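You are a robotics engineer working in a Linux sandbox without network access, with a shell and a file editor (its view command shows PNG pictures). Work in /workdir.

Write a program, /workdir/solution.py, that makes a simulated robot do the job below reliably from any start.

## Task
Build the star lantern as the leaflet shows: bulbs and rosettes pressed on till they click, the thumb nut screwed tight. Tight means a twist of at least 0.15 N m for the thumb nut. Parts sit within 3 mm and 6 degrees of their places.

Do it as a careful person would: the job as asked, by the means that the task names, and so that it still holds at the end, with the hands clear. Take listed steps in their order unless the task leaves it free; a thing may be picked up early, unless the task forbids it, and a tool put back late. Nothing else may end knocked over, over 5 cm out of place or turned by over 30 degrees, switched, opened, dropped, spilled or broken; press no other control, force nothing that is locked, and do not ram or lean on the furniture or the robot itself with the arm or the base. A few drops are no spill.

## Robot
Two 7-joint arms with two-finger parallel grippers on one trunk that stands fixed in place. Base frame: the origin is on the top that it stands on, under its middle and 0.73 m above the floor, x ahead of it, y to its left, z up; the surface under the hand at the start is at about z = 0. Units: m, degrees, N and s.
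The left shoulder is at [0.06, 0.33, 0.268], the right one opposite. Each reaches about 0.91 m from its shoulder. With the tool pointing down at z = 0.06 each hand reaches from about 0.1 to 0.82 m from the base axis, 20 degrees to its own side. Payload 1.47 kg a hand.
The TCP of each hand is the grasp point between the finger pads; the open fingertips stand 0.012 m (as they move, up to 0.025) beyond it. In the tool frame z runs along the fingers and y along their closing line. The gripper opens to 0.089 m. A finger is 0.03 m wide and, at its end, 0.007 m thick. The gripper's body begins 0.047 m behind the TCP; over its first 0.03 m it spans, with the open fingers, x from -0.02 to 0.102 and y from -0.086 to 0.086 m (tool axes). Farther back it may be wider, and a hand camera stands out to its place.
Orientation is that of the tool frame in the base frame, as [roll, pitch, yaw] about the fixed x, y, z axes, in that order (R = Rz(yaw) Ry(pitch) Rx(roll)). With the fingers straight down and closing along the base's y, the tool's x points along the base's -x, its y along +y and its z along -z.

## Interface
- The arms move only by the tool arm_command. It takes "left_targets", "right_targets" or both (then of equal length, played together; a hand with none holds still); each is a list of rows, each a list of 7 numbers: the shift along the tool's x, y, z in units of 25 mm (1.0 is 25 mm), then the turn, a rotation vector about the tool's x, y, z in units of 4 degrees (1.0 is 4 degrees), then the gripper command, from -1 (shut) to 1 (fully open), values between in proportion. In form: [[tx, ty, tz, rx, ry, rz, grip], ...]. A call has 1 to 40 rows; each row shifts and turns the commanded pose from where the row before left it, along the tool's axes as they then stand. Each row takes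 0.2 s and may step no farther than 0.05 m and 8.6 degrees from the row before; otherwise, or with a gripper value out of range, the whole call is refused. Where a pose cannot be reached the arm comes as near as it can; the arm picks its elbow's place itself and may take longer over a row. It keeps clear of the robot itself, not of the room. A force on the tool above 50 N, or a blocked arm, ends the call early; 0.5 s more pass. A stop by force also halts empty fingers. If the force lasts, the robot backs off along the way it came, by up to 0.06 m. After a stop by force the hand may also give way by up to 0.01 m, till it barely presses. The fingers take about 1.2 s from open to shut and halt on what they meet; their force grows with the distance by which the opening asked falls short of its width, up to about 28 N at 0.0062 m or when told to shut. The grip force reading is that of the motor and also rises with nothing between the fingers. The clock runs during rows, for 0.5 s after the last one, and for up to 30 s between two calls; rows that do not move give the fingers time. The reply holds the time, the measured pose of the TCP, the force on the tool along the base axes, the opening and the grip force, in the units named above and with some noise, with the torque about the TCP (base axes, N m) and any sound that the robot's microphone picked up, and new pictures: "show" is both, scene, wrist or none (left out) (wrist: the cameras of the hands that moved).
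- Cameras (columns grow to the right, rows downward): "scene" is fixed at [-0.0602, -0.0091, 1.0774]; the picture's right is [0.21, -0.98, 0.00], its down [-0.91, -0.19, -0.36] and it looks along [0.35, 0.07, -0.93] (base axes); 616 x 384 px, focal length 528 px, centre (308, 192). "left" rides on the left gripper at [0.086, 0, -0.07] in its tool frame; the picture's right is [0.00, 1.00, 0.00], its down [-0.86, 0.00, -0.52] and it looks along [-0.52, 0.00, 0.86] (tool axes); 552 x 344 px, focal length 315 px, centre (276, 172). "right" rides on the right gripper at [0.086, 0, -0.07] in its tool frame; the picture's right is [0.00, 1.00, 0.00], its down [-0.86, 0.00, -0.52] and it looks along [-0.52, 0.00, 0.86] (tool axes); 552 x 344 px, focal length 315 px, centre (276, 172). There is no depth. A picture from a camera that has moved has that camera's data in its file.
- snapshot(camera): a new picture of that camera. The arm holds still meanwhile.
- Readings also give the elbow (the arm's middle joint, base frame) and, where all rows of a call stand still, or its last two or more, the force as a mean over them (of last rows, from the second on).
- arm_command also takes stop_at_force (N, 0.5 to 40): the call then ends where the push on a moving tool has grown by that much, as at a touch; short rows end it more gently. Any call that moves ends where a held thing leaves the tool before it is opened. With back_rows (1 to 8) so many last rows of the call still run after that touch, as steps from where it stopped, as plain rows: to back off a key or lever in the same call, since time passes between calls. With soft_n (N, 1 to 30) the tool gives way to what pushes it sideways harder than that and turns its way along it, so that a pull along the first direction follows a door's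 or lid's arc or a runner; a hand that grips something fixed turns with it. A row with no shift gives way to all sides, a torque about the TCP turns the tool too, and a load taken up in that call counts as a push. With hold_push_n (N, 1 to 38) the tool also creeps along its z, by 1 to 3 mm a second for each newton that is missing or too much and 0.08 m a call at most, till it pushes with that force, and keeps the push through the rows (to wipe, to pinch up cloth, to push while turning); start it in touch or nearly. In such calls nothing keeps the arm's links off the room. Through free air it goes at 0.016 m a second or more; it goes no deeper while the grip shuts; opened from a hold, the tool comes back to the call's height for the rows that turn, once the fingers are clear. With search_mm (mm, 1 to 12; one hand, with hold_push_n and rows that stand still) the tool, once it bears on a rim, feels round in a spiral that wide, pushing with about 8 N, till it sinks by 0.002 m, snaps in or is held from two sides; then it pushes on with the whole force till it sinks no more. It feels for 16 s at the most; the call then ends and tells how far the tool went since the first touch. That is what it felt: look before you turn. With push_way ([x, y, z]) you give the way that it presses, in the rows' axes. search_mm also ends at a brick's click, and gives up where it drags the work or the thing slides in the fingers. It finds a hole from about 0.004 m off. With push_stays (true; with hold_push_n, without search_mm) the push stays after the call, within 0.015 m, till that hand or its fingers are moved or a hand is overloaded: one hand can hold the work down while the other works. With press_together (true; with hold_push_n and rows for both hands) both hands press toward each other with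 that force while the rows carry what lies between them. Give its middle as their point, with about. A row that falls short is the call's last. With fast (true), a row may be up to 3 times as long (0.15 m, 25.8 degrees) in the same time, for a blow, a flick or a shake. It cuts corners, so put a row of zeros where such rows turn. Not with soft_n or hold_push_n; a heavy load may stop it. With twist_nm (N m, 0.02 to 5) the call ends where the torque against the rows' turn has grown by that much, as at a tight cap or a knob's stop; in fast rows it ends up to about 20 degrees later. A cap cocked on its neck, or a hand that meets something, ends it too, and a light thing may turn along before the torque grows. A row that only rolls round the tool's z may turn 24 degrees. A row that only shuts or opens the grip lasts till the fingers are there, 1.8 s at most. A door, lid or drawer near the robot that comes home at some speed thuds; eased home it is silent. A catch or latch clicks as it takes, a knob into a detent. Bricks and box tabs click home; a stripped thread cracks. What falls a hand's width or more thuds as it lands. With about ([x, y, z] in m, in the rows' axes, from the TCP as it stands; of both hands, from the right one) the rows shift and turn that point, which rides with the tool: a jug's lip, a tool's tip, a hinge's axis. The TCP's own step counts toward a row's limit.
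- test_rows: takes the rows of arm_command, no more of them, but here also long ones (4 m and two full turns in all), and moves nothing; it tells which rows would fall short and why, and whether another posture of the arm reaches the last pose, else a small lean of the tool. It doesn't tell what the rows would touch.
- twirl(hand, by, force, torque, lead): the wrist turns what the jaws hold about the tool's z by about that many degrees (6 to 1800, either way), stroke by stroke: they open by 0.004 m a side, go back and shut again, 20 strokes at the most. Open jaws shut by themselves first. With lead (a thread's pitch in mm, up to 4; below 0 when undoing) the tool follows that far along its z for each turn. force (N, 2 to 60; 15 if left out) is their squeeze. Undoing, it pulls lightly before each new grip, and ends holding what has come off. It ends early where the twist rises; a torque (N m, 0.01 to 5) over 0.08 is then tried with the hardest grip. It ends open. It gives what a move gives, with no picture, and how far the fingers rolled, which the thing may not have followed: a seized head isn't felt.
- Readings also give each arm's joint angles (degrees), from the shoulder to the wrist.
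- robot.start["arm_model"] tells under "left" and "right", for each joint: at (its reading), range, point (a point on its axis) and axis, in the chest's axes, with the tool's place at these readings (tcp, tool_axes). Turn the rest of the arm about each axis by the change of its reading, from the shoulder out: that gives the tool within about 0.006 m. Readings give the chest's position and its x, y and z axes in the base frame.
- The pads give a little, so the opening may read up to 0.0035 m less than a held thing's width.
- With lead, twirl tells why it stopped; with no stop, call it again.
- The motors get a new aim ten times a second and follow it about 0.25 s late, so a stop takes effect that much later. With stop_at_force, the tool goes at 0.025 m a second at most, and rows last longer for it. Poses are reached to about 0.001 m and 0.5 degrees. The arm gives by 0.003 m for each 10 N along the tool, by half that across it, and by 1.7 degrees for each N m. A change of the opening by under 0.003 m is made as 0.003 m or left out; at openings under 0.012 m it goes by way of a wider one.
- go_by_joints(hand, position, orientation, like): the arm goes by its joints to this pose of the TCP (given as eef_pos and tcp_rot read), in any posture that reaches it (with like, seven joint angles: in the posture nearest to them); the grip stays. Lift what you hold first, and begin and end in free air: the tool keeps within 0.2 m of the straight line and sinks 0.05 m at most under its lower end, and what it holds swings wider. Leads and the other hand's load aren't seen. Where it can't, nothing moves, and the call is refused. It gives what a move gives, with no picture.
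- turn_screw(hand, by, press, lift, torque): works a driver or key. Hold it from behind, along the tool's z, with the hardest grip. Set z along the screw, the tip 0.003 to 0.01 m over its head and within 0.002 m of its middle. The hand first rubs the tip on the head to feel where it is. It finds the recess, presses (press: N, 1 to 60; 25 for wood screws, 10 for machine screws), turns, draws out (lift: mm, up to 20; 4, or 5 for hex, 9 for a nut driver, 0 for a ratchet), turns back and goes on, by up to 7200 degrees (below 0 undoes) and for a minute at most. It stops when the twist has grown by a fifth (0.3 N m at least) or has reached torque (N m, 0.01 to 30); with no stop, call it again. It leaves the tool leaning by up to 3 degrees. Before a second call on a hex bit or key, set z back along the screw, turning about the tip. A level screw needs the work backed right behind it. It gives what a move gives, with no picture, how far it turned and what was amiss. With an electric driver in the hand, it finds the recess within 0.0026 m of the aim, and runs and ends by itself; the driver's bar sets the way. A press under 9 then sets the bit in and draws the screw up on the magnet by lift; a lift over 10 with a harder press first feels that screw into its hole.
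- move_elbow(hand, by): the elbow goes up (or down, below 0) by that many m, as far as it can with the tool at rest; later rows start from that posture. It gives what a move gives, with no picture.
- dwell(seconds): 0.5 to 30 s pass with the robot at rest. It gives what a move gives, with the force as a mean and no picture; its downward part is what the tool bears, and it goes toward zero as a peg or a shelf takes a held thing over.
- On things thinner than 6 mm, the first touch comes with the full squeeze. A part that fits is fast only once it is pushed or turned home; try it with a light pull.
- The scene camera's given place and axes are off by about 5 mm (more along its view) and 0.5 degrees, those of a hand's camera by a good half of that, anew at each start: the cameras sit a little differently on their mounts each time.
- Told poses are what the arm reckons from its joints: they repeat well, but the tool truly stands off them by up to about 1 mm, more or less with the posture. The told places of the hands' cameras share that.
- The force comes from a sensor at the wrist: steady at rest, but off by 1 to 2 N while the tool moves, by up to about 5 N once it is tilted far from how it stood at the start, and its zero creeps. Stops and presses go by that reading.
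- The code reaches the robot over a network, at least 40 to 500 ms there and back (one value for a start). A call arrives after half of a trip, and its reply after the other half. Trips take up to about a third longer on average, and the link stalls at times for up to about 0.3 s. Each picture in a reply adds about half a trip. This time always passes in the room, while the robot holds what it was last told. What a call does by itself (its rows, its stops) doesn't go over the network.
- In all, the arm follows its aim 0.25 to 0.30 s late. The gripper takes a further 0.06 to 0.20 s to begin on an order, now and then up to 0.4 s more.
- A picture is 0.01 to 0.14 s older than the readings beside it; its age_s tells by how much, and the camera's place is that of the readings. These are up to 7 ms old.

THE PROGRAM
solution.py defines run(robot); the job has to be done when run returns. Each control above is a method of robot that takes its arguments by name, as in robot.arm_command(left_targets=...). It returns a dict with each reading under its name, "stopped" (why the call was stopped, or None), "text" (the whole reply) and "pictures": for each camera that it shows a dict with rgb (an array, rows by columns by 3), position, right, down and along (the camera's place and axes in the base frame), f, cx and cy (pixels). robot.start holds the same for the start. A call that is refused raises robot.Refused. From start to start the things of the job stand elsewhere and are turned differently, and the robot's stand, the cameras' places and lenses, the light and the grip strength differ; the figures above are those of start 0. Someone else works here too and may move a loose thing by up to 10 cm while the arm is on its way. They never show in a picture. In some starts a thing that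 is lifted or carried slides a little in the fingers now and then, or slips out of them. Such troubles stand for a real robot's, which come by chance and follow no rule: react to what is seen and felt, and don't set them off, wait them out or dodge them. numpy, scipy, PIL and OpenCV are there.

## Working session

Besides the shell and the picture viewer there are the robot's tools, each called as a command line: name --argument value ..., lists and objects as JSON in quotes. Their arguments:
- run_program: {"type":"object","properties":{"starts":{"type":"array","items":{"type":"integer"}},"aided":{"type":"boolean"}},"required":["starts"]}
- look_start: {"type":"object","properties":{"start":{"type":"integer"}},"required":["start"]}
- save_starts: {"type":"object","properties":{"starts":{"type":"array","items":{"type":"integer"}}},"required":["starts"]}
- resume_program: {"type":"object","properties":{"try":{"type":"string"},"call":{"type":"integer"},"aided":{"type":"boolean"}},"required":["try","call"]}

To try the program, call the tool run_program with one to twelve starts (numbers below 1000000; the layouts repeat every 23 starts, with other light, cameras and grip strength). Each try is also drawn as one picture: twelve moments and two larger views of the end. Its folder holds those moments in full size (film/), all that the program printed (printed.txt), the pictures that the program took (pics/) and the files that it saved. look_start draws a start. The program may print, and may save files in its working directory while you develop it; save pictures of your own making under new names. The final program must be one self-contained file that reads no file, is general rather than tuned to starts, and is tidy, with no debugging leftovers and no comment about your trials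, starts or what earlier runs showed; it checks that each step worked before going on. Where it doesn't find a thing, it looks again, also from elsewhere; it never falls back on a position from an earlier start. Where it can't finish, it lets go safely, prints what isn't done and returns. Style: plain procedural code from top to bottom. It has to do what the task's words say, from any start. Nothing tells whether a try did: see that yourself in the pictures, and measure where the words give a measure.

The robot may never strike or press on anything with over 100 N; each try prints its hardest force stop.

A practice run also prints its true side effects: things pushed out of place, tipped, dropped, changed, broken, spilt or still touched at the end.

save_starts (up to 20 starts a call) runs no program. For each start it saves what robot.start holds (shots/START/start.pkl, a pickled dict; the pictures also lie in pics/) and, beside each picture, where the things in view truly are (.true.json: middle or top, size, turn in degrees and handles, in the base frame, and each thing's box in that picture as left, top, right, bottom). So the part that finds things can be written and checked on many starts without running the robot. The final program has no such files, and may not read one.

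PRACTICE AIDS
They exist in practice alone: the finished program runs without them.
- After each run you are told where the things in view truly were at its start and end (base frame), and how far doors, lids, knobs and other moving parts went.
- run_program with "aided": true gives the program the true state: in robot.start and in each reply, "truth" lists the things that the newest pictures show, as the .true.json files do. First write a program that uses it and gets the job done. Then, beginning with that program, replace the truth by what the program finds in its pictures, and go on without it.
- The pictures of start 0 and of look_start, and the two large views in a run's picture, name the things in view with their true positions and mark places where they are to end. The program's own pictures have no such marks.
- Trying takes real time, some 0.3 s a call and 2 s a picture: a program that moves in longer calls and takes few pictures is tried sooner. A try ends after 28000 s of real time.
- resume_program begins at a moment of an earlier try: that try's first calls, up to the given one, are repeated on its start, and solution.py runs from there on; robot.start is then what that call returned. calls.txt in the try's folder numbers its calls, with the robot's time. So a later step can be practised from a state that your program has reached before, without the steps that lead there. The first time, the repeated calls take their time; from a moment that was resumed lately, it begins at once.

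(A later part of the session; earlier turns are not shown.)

```bash
cd /workdir && sed -n 331,654p src/4_job.py; cat src/9_debug.py
```

```text
    """Whether the part is still between the jaws. If it has gone, they open, and the place is noted."""
    load = ARM[hand]['load']
    if load and LINK['reply'][hand + '_width'] < KINDS[load['kind']]['width'] - 0.004:
        SCENE['lost'] = tool_pose(hand)[0] * [1, 1, 0]
        let_go(hand)
    return ARM[hand]['load'] is not None


def set_down(hand):
    """Sets the held part on the table, as upright as the grip allows, where a better grip can take it on."""
    load = ARM[hand]['load']
    kind = load['kind']
    tilts, costs, heights = resting_tilts(kind, load['at'], load['axes'], load['width'])
    axes = pointing(0, tilts[0]) @ load['axes']
    upright = axes[2, 2] > 0.85
    rest = np.array([0, 0, 0, bearing(axes[:, 1]) - 90, 0, 0] if upright else [0, 0, KINDS[kind]['width'] / 2, bearing(axes[:, 2]), 90, 0])
    own, direct = has_direction(kind, rest), direct_holds(kind, rest)
    for _ in range(3):
        places = [(*spot, side, 0, 0) for spot in free_spots(kind) for side in range(0, 360, 30)]
        onward = ranked([dict(grasp_plan(taker, kind, rest + place, heading, 0), place=place)
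                         for place in places for taker, heading in direct if own or heading == place[3]])
        ease = {plan['place'][:3 + own]: plan['cost'] + 0.3 * (plan['hand'] != hand) for plan in reversed(onward)}
        plans = []
        for place in places:
            for i in np.flatnonzero(costs[:2] < costs[0] + 1):
                R = pointing(place[3], tilts[i])
                p = np.r_[(place[:3] - R @ load['at'])[:2], heights[i]]
                plans.append(dict(hand=hand, opening=load['width'] + TAKING_PLAY, place=place, cost=ease.get(place[:3 + own], 8) + costs[i],
                                  poses=[(np.r_[p[:2], max(TRAVEL_HEIGHT, p[2] + 0.085)], R), (p, R)]))
        plan = begin(plans)
        if plan and holding(hand):
            p, R = plan['poses'][-1]
            if glide(hand, p + 0.012 * UP, R, step=0.02):
                glide(hand, p - 0.004 * UP, R, step=0.001, stop_at_force=2)
                let_go(hand, LEAVING_PLAY if upright else TAKING_PLAY)
                if upright or kind == 'bulb':
                    SCENE['loose'].append(dict(kind=kind, pose=rest + plan['place'], credit=3, seen=None, failed=[]))
                else:
                    SCENE['lost'] = np.array(plan['place'][:3])
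            elif holding(hand):
                SCENE['others'].append((*plan['place'][:2], 0.03))
            glide(hand, *plan['poses'][0], step=0.015)
        if not holding(hand):
            return
    raise RuntimeError('there is no room to set down a %s' % kind)


# ---------------------------------------------------------------- mounting parts

def hover(hand, kind, numbers, heading, at, gaps):
    """Lines the tool up over one of these seats by sight, coming down in stages. Returns the seat's number, or None, and the side.

    `at` is where the seat is to end in the tool's axes, and `gaps` are the heights over that at which the stages end.
    """
    laden = holding(hand)
    for _ in range(4):
        plan = begin(seat_plans(hand, kind, numbers, heading, at), (kind, numbers[0]))
        if holding(hand) != laden or plan is None:
            return None, 0
        for gap in gaps:
            if not track_frame(look(hand)):
                break
            seat = seat_pose(kind, plan['number'])
            R = pointing(seat[3] + plan['side'])
            if not glide(hand, seat[:3] + gap * UP - R @ at, R, step=0.012) or holding(hand) != laden:
                SCENE['missed'].append((kind, plan['number'], plan['side'] // 90))
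                return None, 0
        else:
            return plan['number'], plan['side']
        rise(hand)
        refind_frame([hand])
    return None, 0


def short_of_seat(hand, number):
    return load_pose(hand)[2] - seat_pose(ARM[hand]['load']['kind'], number)[2]


def feel_into_seat(hand, number):
    """Lowers the held part to just over the bottom of its seat, urging it in if it catches. True if it gets there."""
    kind = ARM[hand]['load']['kind']
    engaged, urge = KINDS[kind]['engaged'], 14 if KINDS[kind]['clicks'] else 9
    goal = tool_pose(hand)[0][2] - short_of_seat(hand, number) + engaged - 0.001
    glide(hand, np.r_[ARM[hand]['aim'][0][:2], goal], step=0.002, stop_at_force=8)
    if holding(hand) and (felt(hand)[2] > 2 or short_of_seat(hand, number) > engaged):
        for _ in range(3):
            if tool_pose(hand)[0][2] > goal - 0.0005 and felt(hand)[2] < urge - 3:
                push(hand, urge)
        if short_of_seat(hand, number) > engaged and any(miss[0] == kind for miss in SCENE['missed']):
            send(hand, np.zeros((10, 6)), hold_push_n=9, search_mm=3)
            ease_off(hand)
        glide(hand, tool_pose(hand)[0] + 0.001 * UP)
    return holding(hand) and -0.002 < short_of_seat(hand, number) <= engaged


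def press(hand, most, clicks):
    """Bears down ever harder, up to `most` newtons, until the count of clicks has risen."""
    lowest = tool_pose(hand)[0][2] - 0.007
    for _ in range(8):
        if LINK['clicks'] == clicks and felt(hand)[2] < most - 3 and tool_pose(hand)[0][2] > lowest:
            push(hand, min(felt(hand)[2] + 10, most), 0.005)


def press_home(hand, kind, number):
    """Presses on a mounted part with the shut fingertips. True if it clicks.

    Fingertips that rest lightly on a round top can flick the work away, so they come and go in one stroke.
    """
    clicks, gap = LINK['clicks'], 0.014
    if hover(hand, kind, [number], 0, (shape(kind)[:, 2].max() + tip_length(0)) * UP, [gap])[0] is not None:
        set_opening(hand, 0)
        top, way = ARM[hand]['aim'][0] - gap * UP, give(hand)
        glide(hand, top + 25 * way)
        glide(hand, top - 12 * way, step=0.008)
        if felt(hand)[2] > 5:
            press(hand, 44, clicks)
        glide(hand, top + 25 * way, step=0.016)
    rise(hand)
    return LINK['clicks'] > clicks


def bear_down(hand, force):
    for _ in range(4):
        if abs(felt(hand)[2] - force) > 1.5:
            push(hand, force)


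def tighten(hand):
    """Screws the held nut down stroke by stroke, bearing on it so that the frame stays put. Returns the twist reached."""
    width, unloaded = ARM[hand]['load']['width'], LINK['reply'][hand + '_moment'][2]
    for _ in range(16):
        twist = 0
        bear_down(hand, 5)
        if roll(hand, max(120 - wrist_angle(hand), 1), 12, THREAD_PITCH, twist_nm=0.09)['stopped']:
            bear_down(hand, 9)
            for _ in range(16):
                if twist < TWIST_AIMED_AT:
                    twist = max(twist, roll(hand, 2.5, 2)[hand + '_moment'][2] - unloaded)
        height = tool_pose(hand)[0][2]
        ease_off(hand)
        if twist > TWIST_ACCEPTED:
            break
        set_opening(hand, width + TAKING_PLAY)
        roll(hand, -160 - wrist_angle(hand), 23)
        glide(hand, np.r_[ARM[hand]['aim'][0][:2], height], pointing(bearing(ARM[hand]['aim'][1][:, 0])))
        if abs(set_opening(hand, 0) - width) > 0.003:
            break
    return twist


def put_on(hand):
    """Mounts the held part. If it does not find its seat it is set down, to be taken afresh."""
    load, clicks = ARM[hand]['load'], LINK['clicks']
    kind = load['kind']
    number, side = hover(hand, kind, free_seats(kind), load['heading'], load['at'], KINDS[kind]['entry'] + np.array([0.007, 0.003]))
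    seated = number is not None and feel_into_seat(hand, number)
    if seated and kind == 'rosette':
        press(hand, 20, clicks)
        ease_off(hand)
    if seated and LINK['clicks'] == clicks:
        seated = track_frame(look(hand)) and apart(load_pose(hand), seat_pose(kind, number)) < 0.004
    if seated and kind == 'thumb nut' and tighten(hand) <= TWIST_ACCEPTED:
        let_go(hand)
        raise RuntimeError('the thumb nut does not get tight')
    if seated:
        let_go(hand)
    rise(hand)
    if seated:
        SCENE['filled'].append((kind, number))
        if not (KINDS[kind]['clicks'] and LINK['clicks'] > clicks) and not secure(hand, kind, number):
            mark_missing(kind, number)
    elif holding(hand):
        SCENE['missed'].append((kind, number, side // 90))
        set_down(hand)


def secure(hand, kind, number):
    """Looks whether a part is on its seat, and presses it home if it has to click. True if all is well."""
    view = look(hand)
    if track_frame(view) and not shows(view, kind, seat_pose(kind, number)):
        return False
    return not KINDS[kind]['clicks'] or any(press_home(presser, kind, number) for presser in (hand, hand, OTHER[hand]))


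def mark_missing(kind, number):
    SCENE['filled'].remove((kind, number))
    SCENE['lost'] = seat_pose(kind, number)[:3]


def inspect(kind):
    """Looks whether all parts of this kind are on their seats."""
    doubtful = range(KINDS[kind]['count'])
    for heading in (None, 90, -90):
        view = look_at(SCENE['frame'][:3], SIDE, 0.26, heading, -5 if kind == 'bulb' else 22)
        if view and track_frame(view):
            doubtful = [number for number in doubtful if not shows(view, kind, seat_pose(kind, number))]
        else:
            refind_frame(SIDE)
        if not doubtful:
            break
    for number in doubtful:
        mark_missing(kind, number)


# ---------------------------------------------------------------- getting fallen parts back

def rescue(kind, spot):
    """Looks at a stray part from all round and brings it to a bare place. False if no such part is at the spot."""
    SCENE['others'] = [thing for thing in SCENE['others'] if apart(thing, spot) > 0.05]
    tried = []
    for attempt in range(4):
        views = [look_at(np.r_[spot[:2], 0.015], distance=0.24, heading=side + 40 * attempt, tilt=-5) for side in range(0, 360, 90)]
        views = [view for view in views if view]
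        spot = locate_stray(views, kind, spot)
        pose, score = (None, 0) if spot is None else match_stray(views, kind, spot)
        if score < 0.4:
            return False
        for number in free_seats(kind):
            if np.linalg.norm((pose - seat_pose(kind, number))[:3]) < 0.0035 and turned(*pose[3:])[2, 2] > 0.95:
                SCENE['filled'].append((kind, number))
                secure(views[-1]['hand'], kind, number)
                return True
        plan = begin(stray_plans(kind, pose, tried))
        if plan is None:
            return False
        hand = plan['hand']
        tried.append(plan['poses'][0][1])
        if glide(hand, *plan['poses'][1], step=0.015):
            grip(hand, kind, plan)
        for p, R in plan['poses'][1::-1]:
            glide(hand, p, R, step=0.015)
        if holding(hand):
            rise(hand, TRAVEL_HEIGHT + 0.04)
            set_down(hand)
            return True
    return False


def search(kind):
    """Finds a missing part: first round the place where it was lost, then over the whole table from ever new places."""
    near, SCENE['lost'] = SCENE['lost'], None
    checked = []
    for shift in (None, 0, 1, -1, 2)[near is None:]:
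        if shift is None:
            views = [look_at(near, distance=0.38, heading=side, tilt=22) for side in (-60, 60)]
        else:
            views, known = survey_views(shift), len(loose(kind))
            for view in views:
                notice(view)
            if len(loose(kind)) > known or len(loose(kind)) >= len(free_seats(kind)):
                return
        spots = [on_plane(view, pixel, 0.015) for view in views if view for pixel in stray_patches(view, kind)]
        origin, reach = (near, 0.25) if shift is None else (SCENE['frame'], 0.6)
        for spot in sorted(spots, key=lambda spot: apart(spot, origin)):
            if apart(spot, origin) < reach and all(apart(spot, old) > 0.03 for old in checked):
                checked.append(spot)
                if rescue(kind, spot):
                    return
    if not loose(kind):
        raise RuntimeError('a %s is not to be found or not to be reached' % kind)


# ---------------------------------------------------------------- the job

def take_next_step(kind):
    """Brings one part of this kind a step nearer to its seat."""
    if SCENE['lost'] is not None or not loose(kind):
        search(kind)
        return
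    part = min(loose(kind), key=lambda part: (len(part['failed']), lying(part['pose']), -part['credit']))
    if len(part['failed']) >= 4:
        forget(part)
        SCENE['lost'] = part['pose'][:3]
        return
    hand = pick(part)
    if hand and (lying(ARM[hand]['load']['pose']) or ARM[hand]['load']['tilt']):
        set_down(hand)
    elif hand:
        put_on(hand)


def build():
    get_bearings()
    for kind in KINDS:
        for _ in range(15 + 6 * KINDS[kind]['count']):
            take_next_step(kind)
            if not free_seats(kind):
                inspect(kind)
            if not free_seats(kind):
                break
        else:
            raise RuntimeError('a %s will not go on' % kind)


def withdraw(hand):
    """Puts down whatever the hand still holds and parks the arm."""
    try:
        rise(hand)
        if holding(hand):
            set_down(hand)
    except (RuntimeError, LINK['robot'].Refused):
        glide(hand, ARM[hand]['aim'][0] * [1, 1, 0], step=0.005, stop_at_force=3)
        set_opening(hand, LINK['reply'][hand + '_width'] + LEAVING_PLAY)
        rise(hand)
    travel(hand, parking_posture(hand, 55))


def run(robot):
    start = robot.start
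    LINK.update(robot=robot, reply=start, clicks=0)
    SCENE.update(frame=None, leaflet=None, loose=[], others=[], filled=[], missed=[], lost=None, table=[(0.06, 0.33), (0.06, -0.33)])
    for hand in SIDE:
        model, chest = start['arm_model'][hand], np.array(start['chest position'])
        ARM[hand] = {'at': np.array(model['at']), 'range': np.array(model['range']), 'points': model['point'] + chest,
                     'axes': np.array(model['axis']), 'tcp': model['tcp'] + chest, 'tool axes': np.array(model['tool_axes']).T,
                     'aim': tool_pose(hand), 'opening': FULL_OPENING, 'camera fix': np.zeros(6), 'load': None}
    try:
        build()
        print('The lantern is built.')
    except (RuntimeError, robot.Refused) as trouble:
        missing = ['%s (%d)' % (kind, len(free_seats(kind))) for kind in KINDS if free_seats(kind)]
        print('Not finished: %s. Not mounted: %s.' % (trouble, ', '.join(missing)))
    for hand in sorted(SIDE, key=lambda hand: tool_pose(hand)[0][2]):
        withdraw(hand)


# ======== development wrappers
import pickle as _pk, time as _tm, traceback as _tb, zlib as _zl
np.set_printoptions(precision=1, suppress=True, linewidth=250)
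_LIMIT = [2600]; _LOG = []; _N = [0, 0]; _FITS = []
def _log(*a):
    if not _LOG: _LOG.append(open('log.txt', 'w'))
    print('%4d %6.1f' % (_N[0], LINK['reply']['time']), *a, file=_LOG[0], flush=True)
def _mm(p): return np.array(p) * [1e3, 1e3, 1e3, 1, 1, 1][:len(p)]
def _wrap(name, before=None, after=None):
    if name not in globals(): return
    f = globals()[name]
    def g(*a, **k):
        if before: before(*a, **k)
        r = f(*a, **k)
        if after: after(r, *a, **k)
        return r
    globals()[name] = g
class _Spy:
    def __init__(s, r): s.r = r; s.start = r.start; s.Refused = r.Refused
    def __getattr__(s, name):
        def call(**k):
            try: r = getattr(s.r, name)(**k)
            except s.Refused as e:
                _log('    REFUSED', name, k.get('hand'), np.round(k.get('like', 0)), e); raise
            _N[0] += 1
            if r.get('time', 0) > _LIMIT[0]: raise KeyError('too long')
            h = k.get('hand') or ('left' if 'left_targets' in k else 'right')
            if 'time' not in r:
                if 'every row' not in r['text']: _log('    ', name, r['text'])
                return r
            extra = [l for l in r['text'].split('\n') if not l.startswith(('time', 'left_', 'right_', 'chest', 'left joints', 'right joints'))]
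            o = {a: b for a, b in k.items() if 'targets' not in a and a not in ('hand', 'position', 'orientation', 'like')}
            q = np.round(r[h + '_joint angles']).astype(int) if name == 'go_by_joints' else ''
            if name == 'go_by_joints' and np.abs(q - k['like']).max() > 8: q = (q, 'LIKE', np.round(k['like']))
            _log('    .', name[:5], h[0], _mm(r[h + '_eef_pos']), 'F', r[h + '_contact_force'], ('M', r[h + '_moment'][2]) if name == 'twirl' or 'twist_nm' in k else '', 'w', round(1000 * r[h + '_width'], 1), q, o or '', ' | '.join(extra).replace('the force on the tool changed by as much as was asked; the commanded pose now lies on the row\'s line, as far along as the tool got', 'touch'))
            return r
        return call
def _view(v, hand, reply):
    _N[1] += 1; v['id'] = _N[1]
    r = {k: x for k, x in reply.items() if k != 'text'}; r['_st'] = ARM[hand]['load'], list(SCENE['filled']), SCENE['frame']
    with open('views%d.pkl' % (_N[1] // 60), 'ab') as f: _pk.dump((v['id'], hand, _zl.compress(_pk.dumps(r), 1)), f)
    _log('   view', v['id'], hand)
def _fit(r, views, kind, guess, doubt, *a, **k):
    _log('   fit', kind, [v['id'] for v in views], _mm(r[0]), 'moved', _mm(r[0] - guess), 'share %.2f' % r[1])
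    _FITS.append(([v['id'] for v in views], kind, guess.copy(), doubt, r[0].copy(), r[1]))
def _parts(*a, **k): _log('  loose', ' '.join('%s%s(%.0f,%.0f,y%.0f)c%.1f' % (p['kind'][:3], '-' * int(lying(p['pose'])), *_mm(p['pose'])[[0, 1, 3]], p['credit']) for p in SCENE['loose']), 'others', np.round(np.array(SCENE['others']) * 1000).astype(int).tolist())
def _state():
    return dict(ARM=ARM, SCENE={**SCENE, 'loose': [{**p, 'seen': None} for p in SCENE['loose']]})
def _pick(part, *a, **k):
    _log('PICK', part['kind'], _mm(part['pose']))
    with open('states.pkl', 'ab') as f: _pk.dump((_N[0], _state()), f)
_wrap('make_view', after=_view); _wrap('fit', after=_fit)
_wrap('get_bearings', after=lambda r: (_parts(), _log('  frame', _mm(SCENE['frame']), 'leaflet', _mm(SCENE['leaflet']), [_mm(a['camera fix']) for a in ARM.values()])))
_wrap('pick', _pick, lambda r, *a, **k: _log('  picked', r, _mm(ARM[r]['load']['at']) if r and ARM[r]['load'] else 'FAILED') or (r or _parts()))
_wrap('ranked', after=lambda r, plans, *a, **k: _log('   ranked', len(plans), '->', len(r), [(p['hand'][0], round(float(p['cost']), 2), p.get('heading'), p.get('tilt')) for p in r[:1]]))
for _n in ('stand_up', 'put_on', 'set_down', 'tighten', 'press_home', 'inspect', 'survey_views', 'refind_frame', 'touch_top'):
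    _wrap(_n, lambda *a, _n=_n, **k: _log(_n.upper(), *[x for x in a if isinstance(x, (str, int))]), lambda r, *a, _n=_n, **k: _log('  end', _n, '' if _n == 'survey_views' else r))
_wrap('short_of_seat', after=lambda r, h, n: _log('   short %.1f' % (1000 * r), _mm(load_pose(h) - seat_pose(ARM[h]['load']['kind'], n))[:2]))
_wrap('roll', after=lambda r, h, *a, **k: _log('      M', r[h + '_moment'], r[h + '_tcp_rot']))
_CNT = []
def _many(*a):
    _CNT.append(1)
    if len(_CNT) > 8: raise KeyError('too many refinds')
_wrap('refind_frame', _many)
def _shows(r, view, kind, pose):
    e = (draw(np.zeros_like(view['free']), *[project(view, placed(pose, piece)) for piece in pieces(kind)], kind == 'bulb') == 1) * view['free']
    _log('   shows', kind, view['id'], r, '%.2f' % (np.sum(e * view[KINDS[kind]['colour']]) / max(e.sum(), 1)), int(e.sum()))
_wrap('shows', after=_shows)
_wrap('match_stray', after=lambda r, vs, k, c: _log('  STRAY', k, [v['id'] for v in vs], _mm(c), _mm(r[0]), 'lean %.0f score %.2f' % (np.degrees(np.arccos(turned(*r[0][3:])[2, 2])), r[1])))
_wrap('rescue', lambda k, s: _pick(dict(kind='RESCUE', pose=s)), lambda r, *a: _log('  end rescue', r))
_wrap('search', lambda k: _log('SEARCH', k, SCENE['lost']))
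_wrap('secure', lambda h, k, n: _log('MOUNTED?', k, n))
_wrap('tighten', lambda *a: _pick(dict(kind='TIGHTEN', pose=np.zeros(6))))
_run = run
def run(robot):
    try: _run(_Spy(robot))
    except Exception: _log(_tb.format_exc()); print(_tb.format_exc().split('\n')[-2][:80])
    _pk.dump((_state(), _FITS), open('end.pkl', 'wb'))
    print('filled', len(SCENE['filled']), 'cpu %.0f' % _tm.process_time())
```

```bash
cd /workdir && cat sm.sh lg.sh dev.py ed.py; cat ex11.py; ls runs | tail -30; cat t39.py; cat t19.py; df -h . | tail -1; nproc
```

```text
# short summary of a log
grep -E 'DROP|STRAY|PICK|picked|SET_DOWN|PUT_ON|REFIND|SURVEY|short|heard|end press|end tight|Error:|REFUSED|fall short|left the|stopped' runs/*$1/log.txt | grep -v -E ': touch$|TIGHTEN' | sed -E 's/( \| )?stops so far: [0-9]+, the hardest at [0-9]+ N//; s/head pan, tilt: [^]]*\]//; s/ +/ /g; s/^ ?([0-9]+) [0-9.]+ /\1 /; s/^([0-9]+) PICK (...)[a-z ]* \[ ?(-?[0-9]+)[.0-9]* (-?[0-9]+).*/| \1 \2(\3,\4)/; s/^[0-9]+ picked None.*/FAIL/; s/^[0-9]+ picked (.).*/\1/; s/^[0-9]+ STRAY.*(lean.*)/\1/; s/^[0-9]+ DROP.*/DROP/; s/^([0-9]+) REFUSED.*/refused/; s/^[0-9]+ SET_DOWN.*/dn/; s/^[0-9]+ PUT_ON.*/on/; s/^[0-9]+ short ([-0-9.]*).*/s\1/; s/.*search_mm.*heard: snap.*/srch+snap/; s/.*search_mm.*/srch/; s/.*would fall short.*/unreach/; s/^([0-9]+) .*left the tool.*/SLIP@\1/;  s/.*torque grew.*/seat/; s/^([0-9]+) .*(stopped.*)/\1 \2/; s/.*, ([-0-9]*)\.[0-9]\] .*heard: (.*)/\2\1/; s/^[0-9]+ end [a-z_]* //; s/^[0-9]+ REFIND.*/REFIND/; s/^[0-9]+ SURVEY_VIEWS/SURVEY/' | uniq | grep -v '^True$' | cut -c1-140 | tr '\n' ' ' | sed -E 's/on s[0-9.]* /on /g' | cut -c1-${2:-2200}; echo
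# log between calls
awk -v a=$2 -v b=$3 '$1+0>=a && $1+0<=b' runs/*$1/log.txt | grep -v loose | sed -E "s/(\| )?stops so far: [0-9]+, the hardest at [0-9]+ N//; s/head pan, tilt: [^]]*\]//; s/ +/ /g; s/\{'show': 'wrist'\}//; s/^ ?([0-9]+) [0-9.]+/\1/; s/\. arm_c //" | uniq | cut -c1-${4:-190}
import pickle,zlib,glob,sys,time,json
_src=''.join(open(f'src/{f}.py').read() for f in ('1_head','2_arm','3_vision','4_job'))
_src=_src.replace("    return (np.min(gaps, 0) - radii).min(1)","    LINK['gaps']=(np.array(gaps)-radii).min(2).T; LINK['which']=(np.min(gaps,0)-radii).argmin(1)+6\n    return (np.min(gaps, 0) - radii).min(1)")
exec(_src)
from mont import mont,crop
np.set_printoptions(precision=1,suppress=True,linewidth=220)
def loadall(f):
    out=[]
    with open(f,'rb') as h:
        while True:
            try: out.append(pickle.load(h))
            except EOFError: return out
def rundir(r): return sorted(glob.glob(f'runs/*{r}'))[-1]
def state(r,call=None):
    d=rundir(r)
    st=pickle.load(open(d+'/end.pkl','rb'))[0] if call is None else [s for n,s in loadall(d+'/states.pkl') if n>=call][0]
    ARM.update(st['ARM']); SCENE.update(st['SCENE'])
    LINK['reply']={**{h+'_joint angles':parking_posture(h,55) for h in SIDE},**{h+'_width':.02 for h in SIDE}}
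_C={}
def raw(r,i):
    f=f'{rundir(r)}/views{i//60}.pkl'
    if f not in _C:
        if len(_C)>4: _C.clear()
        _C[f]={n:(h,z) for n,h,z in loadall(f)}
    h,z=_C[f][i]; return h,pickle.loads(zlib.decompress(z))
def getview(r,i):
    h,x=raw(r,i); LINK['reply']=x
    if '_st' in x: ARM[h]['load'],SCENE['filled'],fr=x['_st']; SCENE['frame']=SCENE['frame'] if fr is None else fr
    else: ARM[h]['load']=None
    v=make_view(h,x); v['id']=i; return v
def fits(r): return pickle.load(open(rundir(r)+'/end.pkl','rb'))[1]
def pic(r,i):
    h,x=raw(r,i); im=x['pictures'][h]['rgb'][...,::-1].copy(); cv2.putText(im,str(i),(3,14),0,.5,(0,255,255),1); return im
def mm(p): return np.array(p)*[1e3,1e3,1e3,1,1,1][:len(p)]
def overlay(v,kind,pose,size=330,reach=3,pad=1.5,label=''):
    G=[(project(v,placed(pose,P)),*find_edges(v,c,project(v,placed(pose,P)),N,reach)) for c,P,N in outline(v,kind,pose)]
    U,E,f,vis=[np.concatenate(x) for x in zip(*G)]
    m=(U.max(0)+U.min(0))/2; w=int(min(np.ptp(U,axis=0).max()*pad,560)); o=np.clip((m-w/2).astype(int),-290,[552,344]); Z=size/w
    im=(255*np.clip(v['rgb'][...,::-1]/255.,0,1)**.7).astype('u1'); im[cv2.morphologyEx(v['free'],cv2.MORPH_GRADIENT,np.ones((2,2)))>0]=(0,128,255)
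    im=crop(im,*o,w,w,Z)
    for u in U: cv2.circle(im,tuple(np.round((u-o+.5)*Z-.5).astype(int).tolist()),1,(255,255,0),-1)
    for u in E[f]: cv2.circle(im,tuple(np.round((u-o+.5)*Z-.5).astype(int).tolist()),1,(255,0,255),-1)
    cv2.putText(im,label,(3,14),0,.5,(0,255,255),1)
    return im
def why(hand,p,R,opening,ignore=None,outward=55):
    q,ok=postures(hand,np.array([p]),np.array([R])); b=body_balls(hand,q,opening); room_to_things(b,ignore)
    print(hand,ok,np.round(q[0]),'robot',[round(1000*room_to_robot(hand,b,parking_posture(OTHER[hand],o))[0]) for o in (55,20,130)],'table,posts,leaf,wall,side,ring',np.round(1000*LINK['gaps'][0]),LINK['which'])
def sub(f,a,b):
    f={'1':'src/1_head.py','2':'src/2_arm.py','3':'src/3_vision.py','4':'src/4_job.py','9':'src/9_debug.py'}.get(f,f)
    s=open(f).read(); assert s.count(a)==1,(f,a,s.count(a)); open(f,'w').write(s.replace(a,b))

import random as _rnd
_LIMIT[0] = 3000
_pick0 = pick
def pick(part):
    hand = _pick0(part)
    _rnd.seed(repr(LINK['reply']['time']) + repr(part['pose']))
    if hand and _rnd.random() < {'bulb': 0.15, 'star point': 0.25, 'rosette': 0.3, 'centre disc': 0.5, 'thumb nut': 0.5}[part['kind']]:
        p, R = ARM[hand]['aim']
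        u = _rnd.choice([0, 0, 0, 0, 0.3, 0.6]) if R[2, 2] < -0.99 else 0
        if u: glide(hand, p + u * (SCENE['frame'][:3] - p) * [1, 1, 0])
        _log('DROP', part['kind'], _mm(tool_pose(hand)[0]))
        set_opening(hand, ARM[hand]['load']['width'] + 0.012)
        set_opening(hand, 0)
        holding(hand)
        return None
    return hand
022_start15
022_start16
022_start17
022_start6
022_start7
022_start8
023_start1
023_start12
023_start15
023_start16
023_start17
023_start18
023_start19
023_start20
023_start21
023_start22
023_start6
023_start7
024_start0
024_start12
024_start15
024_start16
024_start17
024_start18
024_start19
024_start21
024_start22
024_start4
024_start7
024_start9
from dev import *
import re
ev=[]
for d in sorted(glob.glob('runs/02[2-9]*')+glob.glob('runs/017*')+glob.glob('runs/03*')):
    try: L=open(d+'/log.txt').read().split('\n')
    except: continue
    fr=None; cur=None; pend=[]
    for l in L:
        m=re.match(r' *(\d+) +[\d.]+ +fit frame \[(\d+)\] \[([^\]]*)\].*share (.*)',l)
        if m and float(m[4])>0.5:
            p=np.array(m[3].split(),float)
            for e in pend: e['moved']=apart(p,e['fr'])
            pend=[]; fr=p
        m=re.match(r' *(\d+) +[\d.]+ +PRESS_HOME (\w+) (\w+)',l)
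        if m: cur=dict(run=d[5:],n=int(m[1]),hand=m[2][0],kind=m[3],spike=0,tp=None,moved=-1)
        m=re.match(r' *(\d+) +[\d.]+ +\. arm_c . \[([^\]]*)\]',l)
        if m and cur is not None:
            p=np.array(m[2].split(),float)
            if p[2]<60 and cur['tp'] is None: cur['tp']=p; cur['fr']=fr
            m2=re.search(r'passed its limit at (\d+)',l)
            if m2: cur['spike']=int(m2[1])
        if 'end press_home' in l and cur is not None:
            if cur['tp'] is not None: ev.append(cur); pend.append(cur)
            cur=None
ev=[e for e in ev if e['kind']=='bulb']
for e in ev: e['dir']=bearing(e['tp'][:2]-e['fr'][:2])
print(len(ev))
for a in range(-180,180,10):
    E=[e for e in ev if a<=e['dir']<a+10]
    print(a,len(E),' '.join('%s:%s(%.0f m%.0f s%d)'%(e['run'],e['hand'],e['dir'],e['moved'],e['spike']) for e in E if e['spike'] or e['moved']>4))
from dev import *
import re,os
for d in sorted(glob.glob('runs/'+sys.argv[1]+'*')):
    r=d[5:]; L=open(d+'/log.txt').read().split('\n'); last=None; bad=False
    for l in L:
        m=re.match(r' *(\d+) +[\d.]+ +fit frame \[(\d+)\] \[([^\]]*)\].*share (.*)',l)
        if not m: continue
        n,v,p,s=int(m[1]),int(m[2]),np.array(m[3].split(),float),float(m[4])
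        if v<19: continue
        if s<0.5:
            if not bad: bad=v
            continue
        if last is not None and (apart(p,last[2])>9):
            try:
                h,x=raw(r,last[1]); hd=x[h+'_tcp_rot']; tp=np.array(x[h+'_eef_pos'])*1e3
            except Exception as e: hd=[0,0,0]; tp=np.zeros(3);h='?'
            print(r,last[0],n,h[0],'d %.0f dir %.0f rot %.0f z %.0f'%(apart(p,last[2]),bearing(p[:2]-last[2][:2]),wrap(5*(p[3]-last[2][3]))/5,p[2]),'heading %.0f rel %.0f'%(hd[2],wrap(bearing(p[:2]-last[2][:2])-hd[2])),'tool from centre %.0f dir %.0f'%(apart(tp,last[2]),bearing(tp[:2]-last[2][:2])),'held' if x['_st'][0] else '')
        last=(n,v,p); bad=False
/dev/vda        252G  7.0G   75G   9% /
2
```

```bash
cd /workdir && cat ex9.py ex10.py exlib.py | head -170
```

```text
KINDS['pad']=dict(count=5,colour='none',width=.014,seat=(0.072,0,0.011)); KINDS['stud']=dict(count=1,colour='none',width=.014,seat=(0,0,0.058))
def wiggle(hand, quick=False):
    p,R=ARM[hand]['aim']
    give = 0.00042 * (UP + 0.45 * toward(bearing(p - ARM[hand]['points'][0])))
    F=np.array([0]+([-6,14,26,34,34]*7+[-6] if quick else [2,4,6,8,10,8,6,4,2,0]*4))
    z0=tool_pose(hand)[0][2]
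    return send(hand,[np.r_[-d*give@R,0,0,0] for d in np.diff(F)])
def trial(hand,v,kind,number,h,n):
    reach=h+tip_length(0)
    ok=False
    for i in range(n):
        _CNT.clear()
        if not ok:
            rise(hand)
            if hover(hand, kind, [number], 0, (reach+.02) * UP, [0.02]) is None: return
        set_opening(hand,0)
        R=pointing(bearing(ARM[hand]['aim'][1][:,0]))
        top=seat_pose(kind,number)[:3]+reach*UP
        f0=SCENE['frame'].copy()
        glide(hand,top+0.006*UP,R,step=.015)
        glide(hand,top-0.004*UP,step=.002,stop_at_force=3)
        t=bool(LINK['reply']['stopped'])
        s=[bool(wiggle(hand,v=='Q')['stopped']) for _ in range(1 if v=='Q' else 2)]
        ARM[hand]['aim']=tool_pose(hand)
        glide(hand,np.r_[top[:2],0.12],R)
        ok=track_frame(look(hand))
        if not ok:
            rise(hand); refind_frame([hand])
        _log('VAR',v,t,s,'moved %.1f %.1f'%(1e3*apart(f0,SCENE['frame']),SCENE['frame'][3]-f0[3]))
        if SCENE['frame'][2]>0.004: raise KeyError('tilted')
def build():
    get_bearings()
    number=int(np.argmin([seat_pose('pad',n)[0] for n in range(5)]))
    trial('left','P','pad',number,0,16)
    trial('left','S','stud',0,0,6)
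    rise('left')
    kind='bulb'
    while not SCENE['filled']:
        hand = pick(min(loose(kind), key=lambda part: (len(part['failed']), lying(part['pose']), -part['credit'])))
        if hand and (lying(ARM[hand]['load']['pose']) or ARM[hand]['load']['tilt']): set_down(hand)
        elif hand: put_on(hand)
    number=SCENE['filled'][0][1]
    trial(hand,'Q',kind,number,0.0178,12)
    trial(hand,'L',kind,number,0.0178,8)

IDS=[[0.3705, 0.5494, 0.3452, 0.3858, 0.0665, 0.3206], [0.4643, 0.2646, 0.2406, 0.4412, -0.1398, 0.282], [0.4142, 0.3613, 0.2744, 0.4618, -0.035, 0.2475], [0.4926, 0.3432, 0.2532, 0.4566, -0.0746, 0.2737]]
def run(robot):
    globals()['build']=lambda: [rise(h,.38) for h in SIDE]
    me=int(np.argmin(np.abs(np.array(IDS)-np.r_[robot.start['left_eef_pos'],robot.start['right_eef_pos']]).sum(1)))
    _run(robot)
    out=[]
    hand,base=[('left','right'),('right','right'),('right','left'),('left','left')][me]
    c=np.r_[.06,.33*SIDE[base],0]
    for b in (-25,0,30,60,85,110):
        brg=-SIDE[base]*b
        for phi in (0,30,60,90,135,180,-135,-90,-60,-30):
            tilts=[t for t in (0,-10,-20,-35,10,20,35,50,62) if t*np.cos(np.radians(phi))<5]
            if abs(phi)==90: tilts=[0]
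            p0=c+0.2*toward(brg)
            plan=begin([dict(hand=hand,opening=0.065,cost=0,poses=[(c+.24*toward(brg)+0.2*UP,pointing(brg+phi,0))])])
            if not plan: continue
            for tilt in tilts:
                poses=[grasp_plan(hand,'centre disc',np.r_[x,0,0,0],brg+phi,tilt)['poses'][-1] for x in (p0,c+.06*toward(brg))]
                rows=[]
                for (start, axes), (p, R) in zip([ARM[hand]['aim']] + poses, poses):
                    rows.append(np.r_[(p - start) @ axes / 0.025, Rot.from_matrix(axes.T @ R).as_rotvec(degrees=True) / 4, .46].tolist())
                t=robot.test_rows(**{hand+'_targets':rows})['text']
                out.append((hand,base,brg,phi,tilt,t,joints(OTHER[hand])))
    _pk.dump(out,open('keep.pkl','wb'))
import numpy as np, pickle, json
from scipy.spatial.transform import Rotation as Rot
S = {}
def down(yaw=0.0, tilt=0.0):
    return Rot.from_euler('z', yaw, degrees=True).as_matrix() @ np.diag([-1., 1, -1]) @ Rot.from_euler('y', tilt, degrees=True).as_matrix()
def pose(h):
    r = S['r']
    return np.array(r[h+'_eef_pos']), Rot.from_euler('xyz', r[h+'_tcp_rot'], degrees=True).as_matrix()
def rows_to(p0, R0, p1, R1, g, step=0.04, turn=7.5):
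    rv = Rot.from_matrix(R0.T @ R1).as_rotvec()
    n = max(1, int(np.ceil(max(np.linalg.norm(p1-p0)/step, np.degrees(np.linalg.norm(rv))/turn))))
    rows = []
    for i in range(n):
        R = R0 @ Rot.from_rotvec(rv*i/n).as_matrix()
        rows.append([*(R.T @ (p1-p0)/n/0.025), *(np.degrees(rv)/n/4), g])
    return [[float(x) for x in r] for r in rows]
def call(h, rows, **k):
    S['r'] = S['robot'].arm_command(**{h+'_targets': rows}, **k)
    return S['r']
def move(h, p, R=None, g=None, step=0.04, turn=7.5, **k):
    p0, R0 = pose(h)
    if R is None: R = R0
    if g is not None: S['g'+h] = g
    rows = rows_to(p0, R0, np.array(p, float), R, S['g'+h], step, turn)
    while rows:
        r = call(h, rows[:40], **k); rows = rows[40:]
        if r['stopped']: break
    p1, R1 = pose(h)
    if S.get("verbose"): print(h, "t", r["time"], 'err mm', np.round((p1-p)*1000, 1), 'deg', np.round(np.degrees(Rot.from_matrix(R.T@R1).as_rotvec()), 1), 'F', r[h+'_contact_force'], 'w', r[h+'_width'], r[h+'_grasp_force'], 'q', r[h+'_joint angles'], r['stopped'] or '')
    return r
def grip(h, w, n=1):
    S['g'+h] = float(np.clip(w/0.0888*2-1, -1, 1))
    r = call(h, [[0,0,0,0,0,0,S['g'+h]]]*n)
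    print(h, 'grip', w, r[h+'_width'], r[h+'_grasp_force'], r[h+'_contact_force'], r[h+'_eef_pos'])
    return r
def snap(h, tag):
    r = S['robot'].snapshot(camera=h)
    S.setdefault('snaps', []).append((tag, h, r))
    return r
def save():
    pickle.dump(S.get('snaps', []), open('snaps.pkl', 'wb'))
def init(robot):
    S.update(robot=robot, r=robot.start)
    for h in ('left', 'right'): S['g'+h] = 1.0
def look(h, pt, d, yaw, tilt, tag):
    R = down(yaw, tilt)
    cam = np.array(pt) - d * R @ np.array([-0.5174, 0, 0.8557])
    move(h, cam - R @ np.array([0.086, 0, -0.07]), R)
    return snap(h, tag)
```

```bash
cd /workdir && python3 t39.py; grep -n "passed its limit" runs/02[2-4]*/log.txt | cut -c1-260
```

```text
157
-180 3 
-170 4 
-160 4 
-150 9 023_start15:l(-150 m8 s59) 023_start18:l(-148 m11 s50) 023_start6:l(-143 m9 s56) 024_start18:l(-148 m2 s120) 024_start21:l(-148 m4 s117)
-140 5 017_start0:r(-140 m107 s0) 022_start13:l(-136 m9 s62) 023_start20:l(-137 m10 s58)
-130 0 
-120 0 
-110 1 
-100 5 
-90 7 
-80 15 017_start9:l(-70 m76 s0)
-70 7 
-60 0 
-50 1 
-40 1 
-30 5 
-20 3 
-10 13 017_start12:l(-6 m25 s0)
0 11 
10 0 
20 1 
30 0 
40 3 
50 3 
60 12 
70 11 
80 0 
90 0 
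100 0 
110 4 
120 4 
130 12 
140 10 
150 3 
160 0 
170 0 
runs/022_start13/log.txt:1211: 281  516.4     . arm_c l [310.5 -40.1  53.4] F [-0.7, -1.4, 1.0]  w 0.0   heard: snap | stops so far: 1, the hardest at 62 N | stopped in row 3 (left hand): the force on the tool passed its limit at 62 N (the readings are from af
runs/022_start13/log.txt:1908: 625 1139.3     . arm_c r [351.3  -1.5  59.2] F [-0.1, -0.1, 0.7]  w 54.0  {'stop_at_force': 3} stops so far: 2, the hardest at 62 N | stopped in row 30 (right hand): the force on the tool passed its limit at 50 N (the readings ar
runs/022_start16/log.txt:920: 113  167.1     . arm_c l [398.7 -17.8  41.4] F [-0.3, 0.2, -0.1]  w 13.6   stops so far: 1, the hardest at 50 N | stopped in row 1 (left hand): the force on the tool passed its limit at 50 N (the readings are from after the stop);
runs/023_start15/log.txt:911: 107  152.6     . arm_c l [339.4 -19.7  52.6] F [0.5, 0.4, 0.6]  w 0.0   heard: snap | stops so far: 1, the hardest at 59 N | stopped in row 3 (left hand): the force on the tool passed its limit at 59 N (the readings are from after
runs/023_start18/log.txt:920: 110  163.7     . arm_c l [320.2 -78.4  53.5] F [-0.7, 0.7, 1.0]  w 0.0   head pan, tilt: [-13.1, 64.1] | heard: snap | stops so far: 1, the hardest at 50 N | stopped in row 3 (left hand): the force on the tool passed its limit at 
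runs/023_start20/log.txt:1068: 197  322.1     . arm_c l [318.3 -18.9  53.2] F [-0.8, 0.5, 1.1]  w 0.0   heard: snap | stops so far: 1, the hardest at 58 N | stopped in row 3 (left hand): the force on the tool passed its limit at 58 N (the readings are from aft
runs/023_start6/log.txt:920: 110  168.9     . arm_c l [308.4 -26.1  54.2] F [-2.0, 1.5, 3.5]  w 0.0   heard: snap | stops so far: 1, the hardest at 56 N | stopped in row 3 (left hand): the force on the tool passed its limit at 56 N (the readings are from after
runs/024_start18/log.txt:259: 164  243.0     . arm_c l [319.7 -75.9  54.2] F [-1.6, -0.2, -0.1]  w 0.0   head pan, tilt: [-13.1, 64.1] | heard: snap | stops so far: 1, the hardest at 120 N | stopped in row 1 (left hand): the force on the tool passed its limit 
runs/024_start19/log.txt:155:  96  136.3     . arm_c l [361.4  22.4  41.6] F [0.3, -0.2, -0.5]  w 13.7  {'show': 'wrist'} stops so far: 1, the hardest at 50 N | stopped in row 1 (left hand): the force on the tool passed its limit at 50 N (the readings are from
runs/024_start21/log.txt:442: 260  355.8     . arm_c l [324.7 -32.3  53.4] F [0.3, -0.5, 3.3]  w 0.0   heard: snap | stops so far: 1, the hardest at 117 N | stopped in row 1 (left hand): the force on the tool passed its limit at 117 N (the readings are from af
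```

```bash
cd /workdir && bash lg.sh 024_start18 150 170 330; echo; bash lg.sh 024_start21 254 265 330; echo;  bash lg.sh 023_start15 102 110 330; echo; bash lg.sh 024_start19 92 99 330
```

```text
150 l [320.2 -77.8 42.6] F [0.2, 0.2, -0.3] w 14.1 {'stop_at_force': 8} 
150 short 2.6 [0.1 0.4]
151 l [320.3 -78. 43. ] F [0.1, 0.4, -0.1] w 14.1  
151 view 34 left
151 fit frame [34] [360.3 -53.4 0.8 355.5 0. 0. ] moved [-0.3 -0.1 0.1 0. 0. 0. ] share 0.95
152 l [320.3 -77.9 42.9] F [0.2, 0.2, -0.2] w 20.7 
153 l [320.1 -77.8 140.6] F [0.3, 0.3, -0.2] w 20.7 
153 MOUNTED? bulb 3
154 l [320. -77.9 140.1] F [0.1, 0.3, -0.2] w 20.7  
154 view 35 left
154 fit frame [35] [360.6 -53.5 0.9 355.5 0. 0. ] moved [ 0.3 -0.1 0.1 -0. 0. 0. ] share 1.00
154 shows bulb 35 True 0.75 112
154 PRESS_HOME left bulb 3
154 ranked 40 -> 38 [('l', 0.01, 0, None)]
155 l [320. -77.9 140.1] F [0.2, 0.2, -0.3] w 20.7 
157 l [320. -77.9 140.1] F [0.2, 0.2, -0.5] w 20.7  
157 view 36 left
157 fit frame [36] [360.6 -53.5 0.8 355.5 0. 0. ] moved [-0. -0. -0. 0. 0. 0.] share 1.00
158 l [319.7 -78.1 67.4] F [-0.1, 0.4, -0.4] w 20.7 
159 l [319.8 -78.1 67.5] F [-0.2, 0.3, -0.3] w 0.0 
160 l [322.2 -82.1 63.9] F [0.3, 0.2, -0.3] w 0.0 
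161 l [320.2 -78.6 54.4] F [0.0, 0.9, 9.6] w 0.0 
162 l [320. -78.6 54.2] F [0.3, 1.4, 15.9] w 0.0 
163 l [319.9 -78.4 54. ] F [-0.4, 0.9, 21.9] w 0.0 
164 l [319.7 -75.9 54.2] F [-1.6, -0.2, -0.1] w 0.0 | heard: snap | stopped in row 1 (left hand): the force on the tool passed its limit at 120 N (the readings are from after the stop); the commanded pose is now the measured one
165 l [326.5 -83.5 64. ] F [-0.1, 0.2, 0.0] w 0.0 
166 l [327.7 -84. 140. ] F [0.1, 0.2, -0.4] w 0.0 
166 end press_home True
166 end put_on None
166 PICK bulb [284.8 238.5 7. 144. 90. 0. ]
166 ranked 336 -> 150 [('r', 3.22, 180, 0)]
167 r [ 212. -547.5 408.3] F [0.5, -0.1, -0.1] w 24.8 
168 . go_by l [308.6 420.3 408.8] F [0.1, 0.5, -0.2] w 0.0 [-19 -38 0 120 0 98 1] 
169 . go_by r [277. 244.6 139.6] F [0.4, -0.2, 0.0] w 24.8 [ 68 33 1 87 -1 61 106] 

255 l [325.3 -32.9 139.6] F [0.6, 0.3, -0.3] w 20.8  
255 view 54 left
255 fit frame [54] [366.9 -8.3 0.3 354.5 0. 0. ] moved [-0.1 -0. 0.1 0. 0. 0. ] share 1.00
256 l [325.2 -32.5 67.1] F [0.5, -0.1, 0.0] w 20.8 
257 l [325.2 -32.5 67.1] F [0.5, 0.0, -0.1] w 0.0 
258 l [328.4 -36.5 63.4] F [0.7, 0.1, 0.0] w 0.0 
259 l [326. -33.4 54.4] F [0.2, 0.3, 11.7] w 0.0 
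260 l [324.7 -32.3 53.4] F [0.3, -0.5, 3.3] w 0.0 heard: snap | stopped in row 1 (left hand): the force on the tool passed its limit at 117 N (the readings are from after the stop); the commanded pose is now the measured one
261 l [329.6 -37.2 64.6] F [0.8, 0.0, 0.0] w 0.0 
262 l [329.7 -36.4 141.4] F [0.4, 0.1, 0.1] w 0.0 
262 end press_home True
262 end put_on None
262 PICK bulb [178.4 304.4 7. 84. 90. 0. ]
262 ranked 336 -> 28 [('r', 5.83, 270, -35)]
263 r [ 212.1 -547.3 408.6] F [0.0, 0.4, 0.4] w 28.9 
264 . go_by l [309.1 421. 409.6] F [0.8, 0.0, 0.1] w 0.0 [-20 -38 0 120 0 98 0] 
265 . go_by r [ 518.9 -246.6 367.5] F [-0.2, 0.4, 0.7] w 28.9 [ 0 2 4 91 12 92 32] 

103 l [336.4 -19.5 138.9] F [0.1, 0.3, 0.2] w 20.9  
103 view 27 left
103 fit frame [27] [379.3 3.6 -0.5 352.1 0. 0. ] moved [ 0. -0. 0. -0. 0. 0.] share 1.00
104 l [337.3 -18.9 65.1] F [0.3, 0.3, 0.6] w 20.9 
105 l [337.2 -19. 65.2] F [0.4, 0.4, 0.5] w 0.0 
106 l [339.6 -22.7 62.4] F [0.6, 0.4, 0.5] w 0.0 
107 l [339.4 -19.7 52.6] F [0.5, 0.4, 0.6] w 0.0 heard: snap | stopped in row 3 (left hand): the force on the tool passed its limit at 59 N (the readings are from after the stop); the commanded pose is now the measured one
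108 l [339.9 -23.4 63.5] F [0.5, 0.6, 1.0] w 0.0 
109 l [340.2 -22.5 140.1] F [0.1, 0.2, 0.4] w 0.0 
109 end press_home True
109 end put_on None
109 PICK bulb [515.3 278.7 7. 264. 90. 0. ]
109 ranked 336 -> 150 [('l', 0.08, 0, 0)]
110 l [340.3 -22.6 139.8] F [0.0, 0.1, 0.5] w 24.7 

92 l [359. 20.6 50.9] F [0.0, 0.0, -0.1] w 13.7 
93 l [359. 20.7 51.3] F [0.3, -0.2, 0.2] w 13.7  
93 view 24 left
93 fit frame [24] [339.8 -22.7 -0.9 354.2 0. 0. ] moved [ 0.3 0.5 -0.1 0. 0. 0. ] share 1.00
94 l [359.4 21.5 47.3] F [0.0, 0.1, 0.2] w 13.7 
94 short 9.2 [0. 0.2]
95 l [359.5 21.5 40.5] F [0.0, -0.2, 0.0] w 13.7 {'stop_at_force': 8} 
95 short 2.4 [0.1 0.2]
96 l [361.4 22.4 41.6] F [0.3, -0.2, -0.5] w 13.7  | stopped in row 1 (left hand): the force on the tool passed its limit at 50 N (the readings are from after the stop); the commanded pose is now the measured one
96 view 25 left
96 fit frame [25] [342.3 -18.5 -0.8 354.2 0. 0. ] moved [ 2.5 4.2 0.1 -0. 0. 0. ] share 0.50
97 l [361.3 22.4 140.1] F [0.1, 0.0, 0.2] w 13.7 
97 SET_DOWN left
97 ranked 400 -> 380 [('l', 0.03, 0, None)]
97 ranked 384 -> 158 [('l', 0.02, 90, 0)]
97 ranked 384 -> 136 [('l', 0.08, None, None)]
98 . go_by l [405.5 199.2 140.2] F [-0.2, -0.2, -0.1] w 13.7 [ 18 -12 3 145 1 47 110] 
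```

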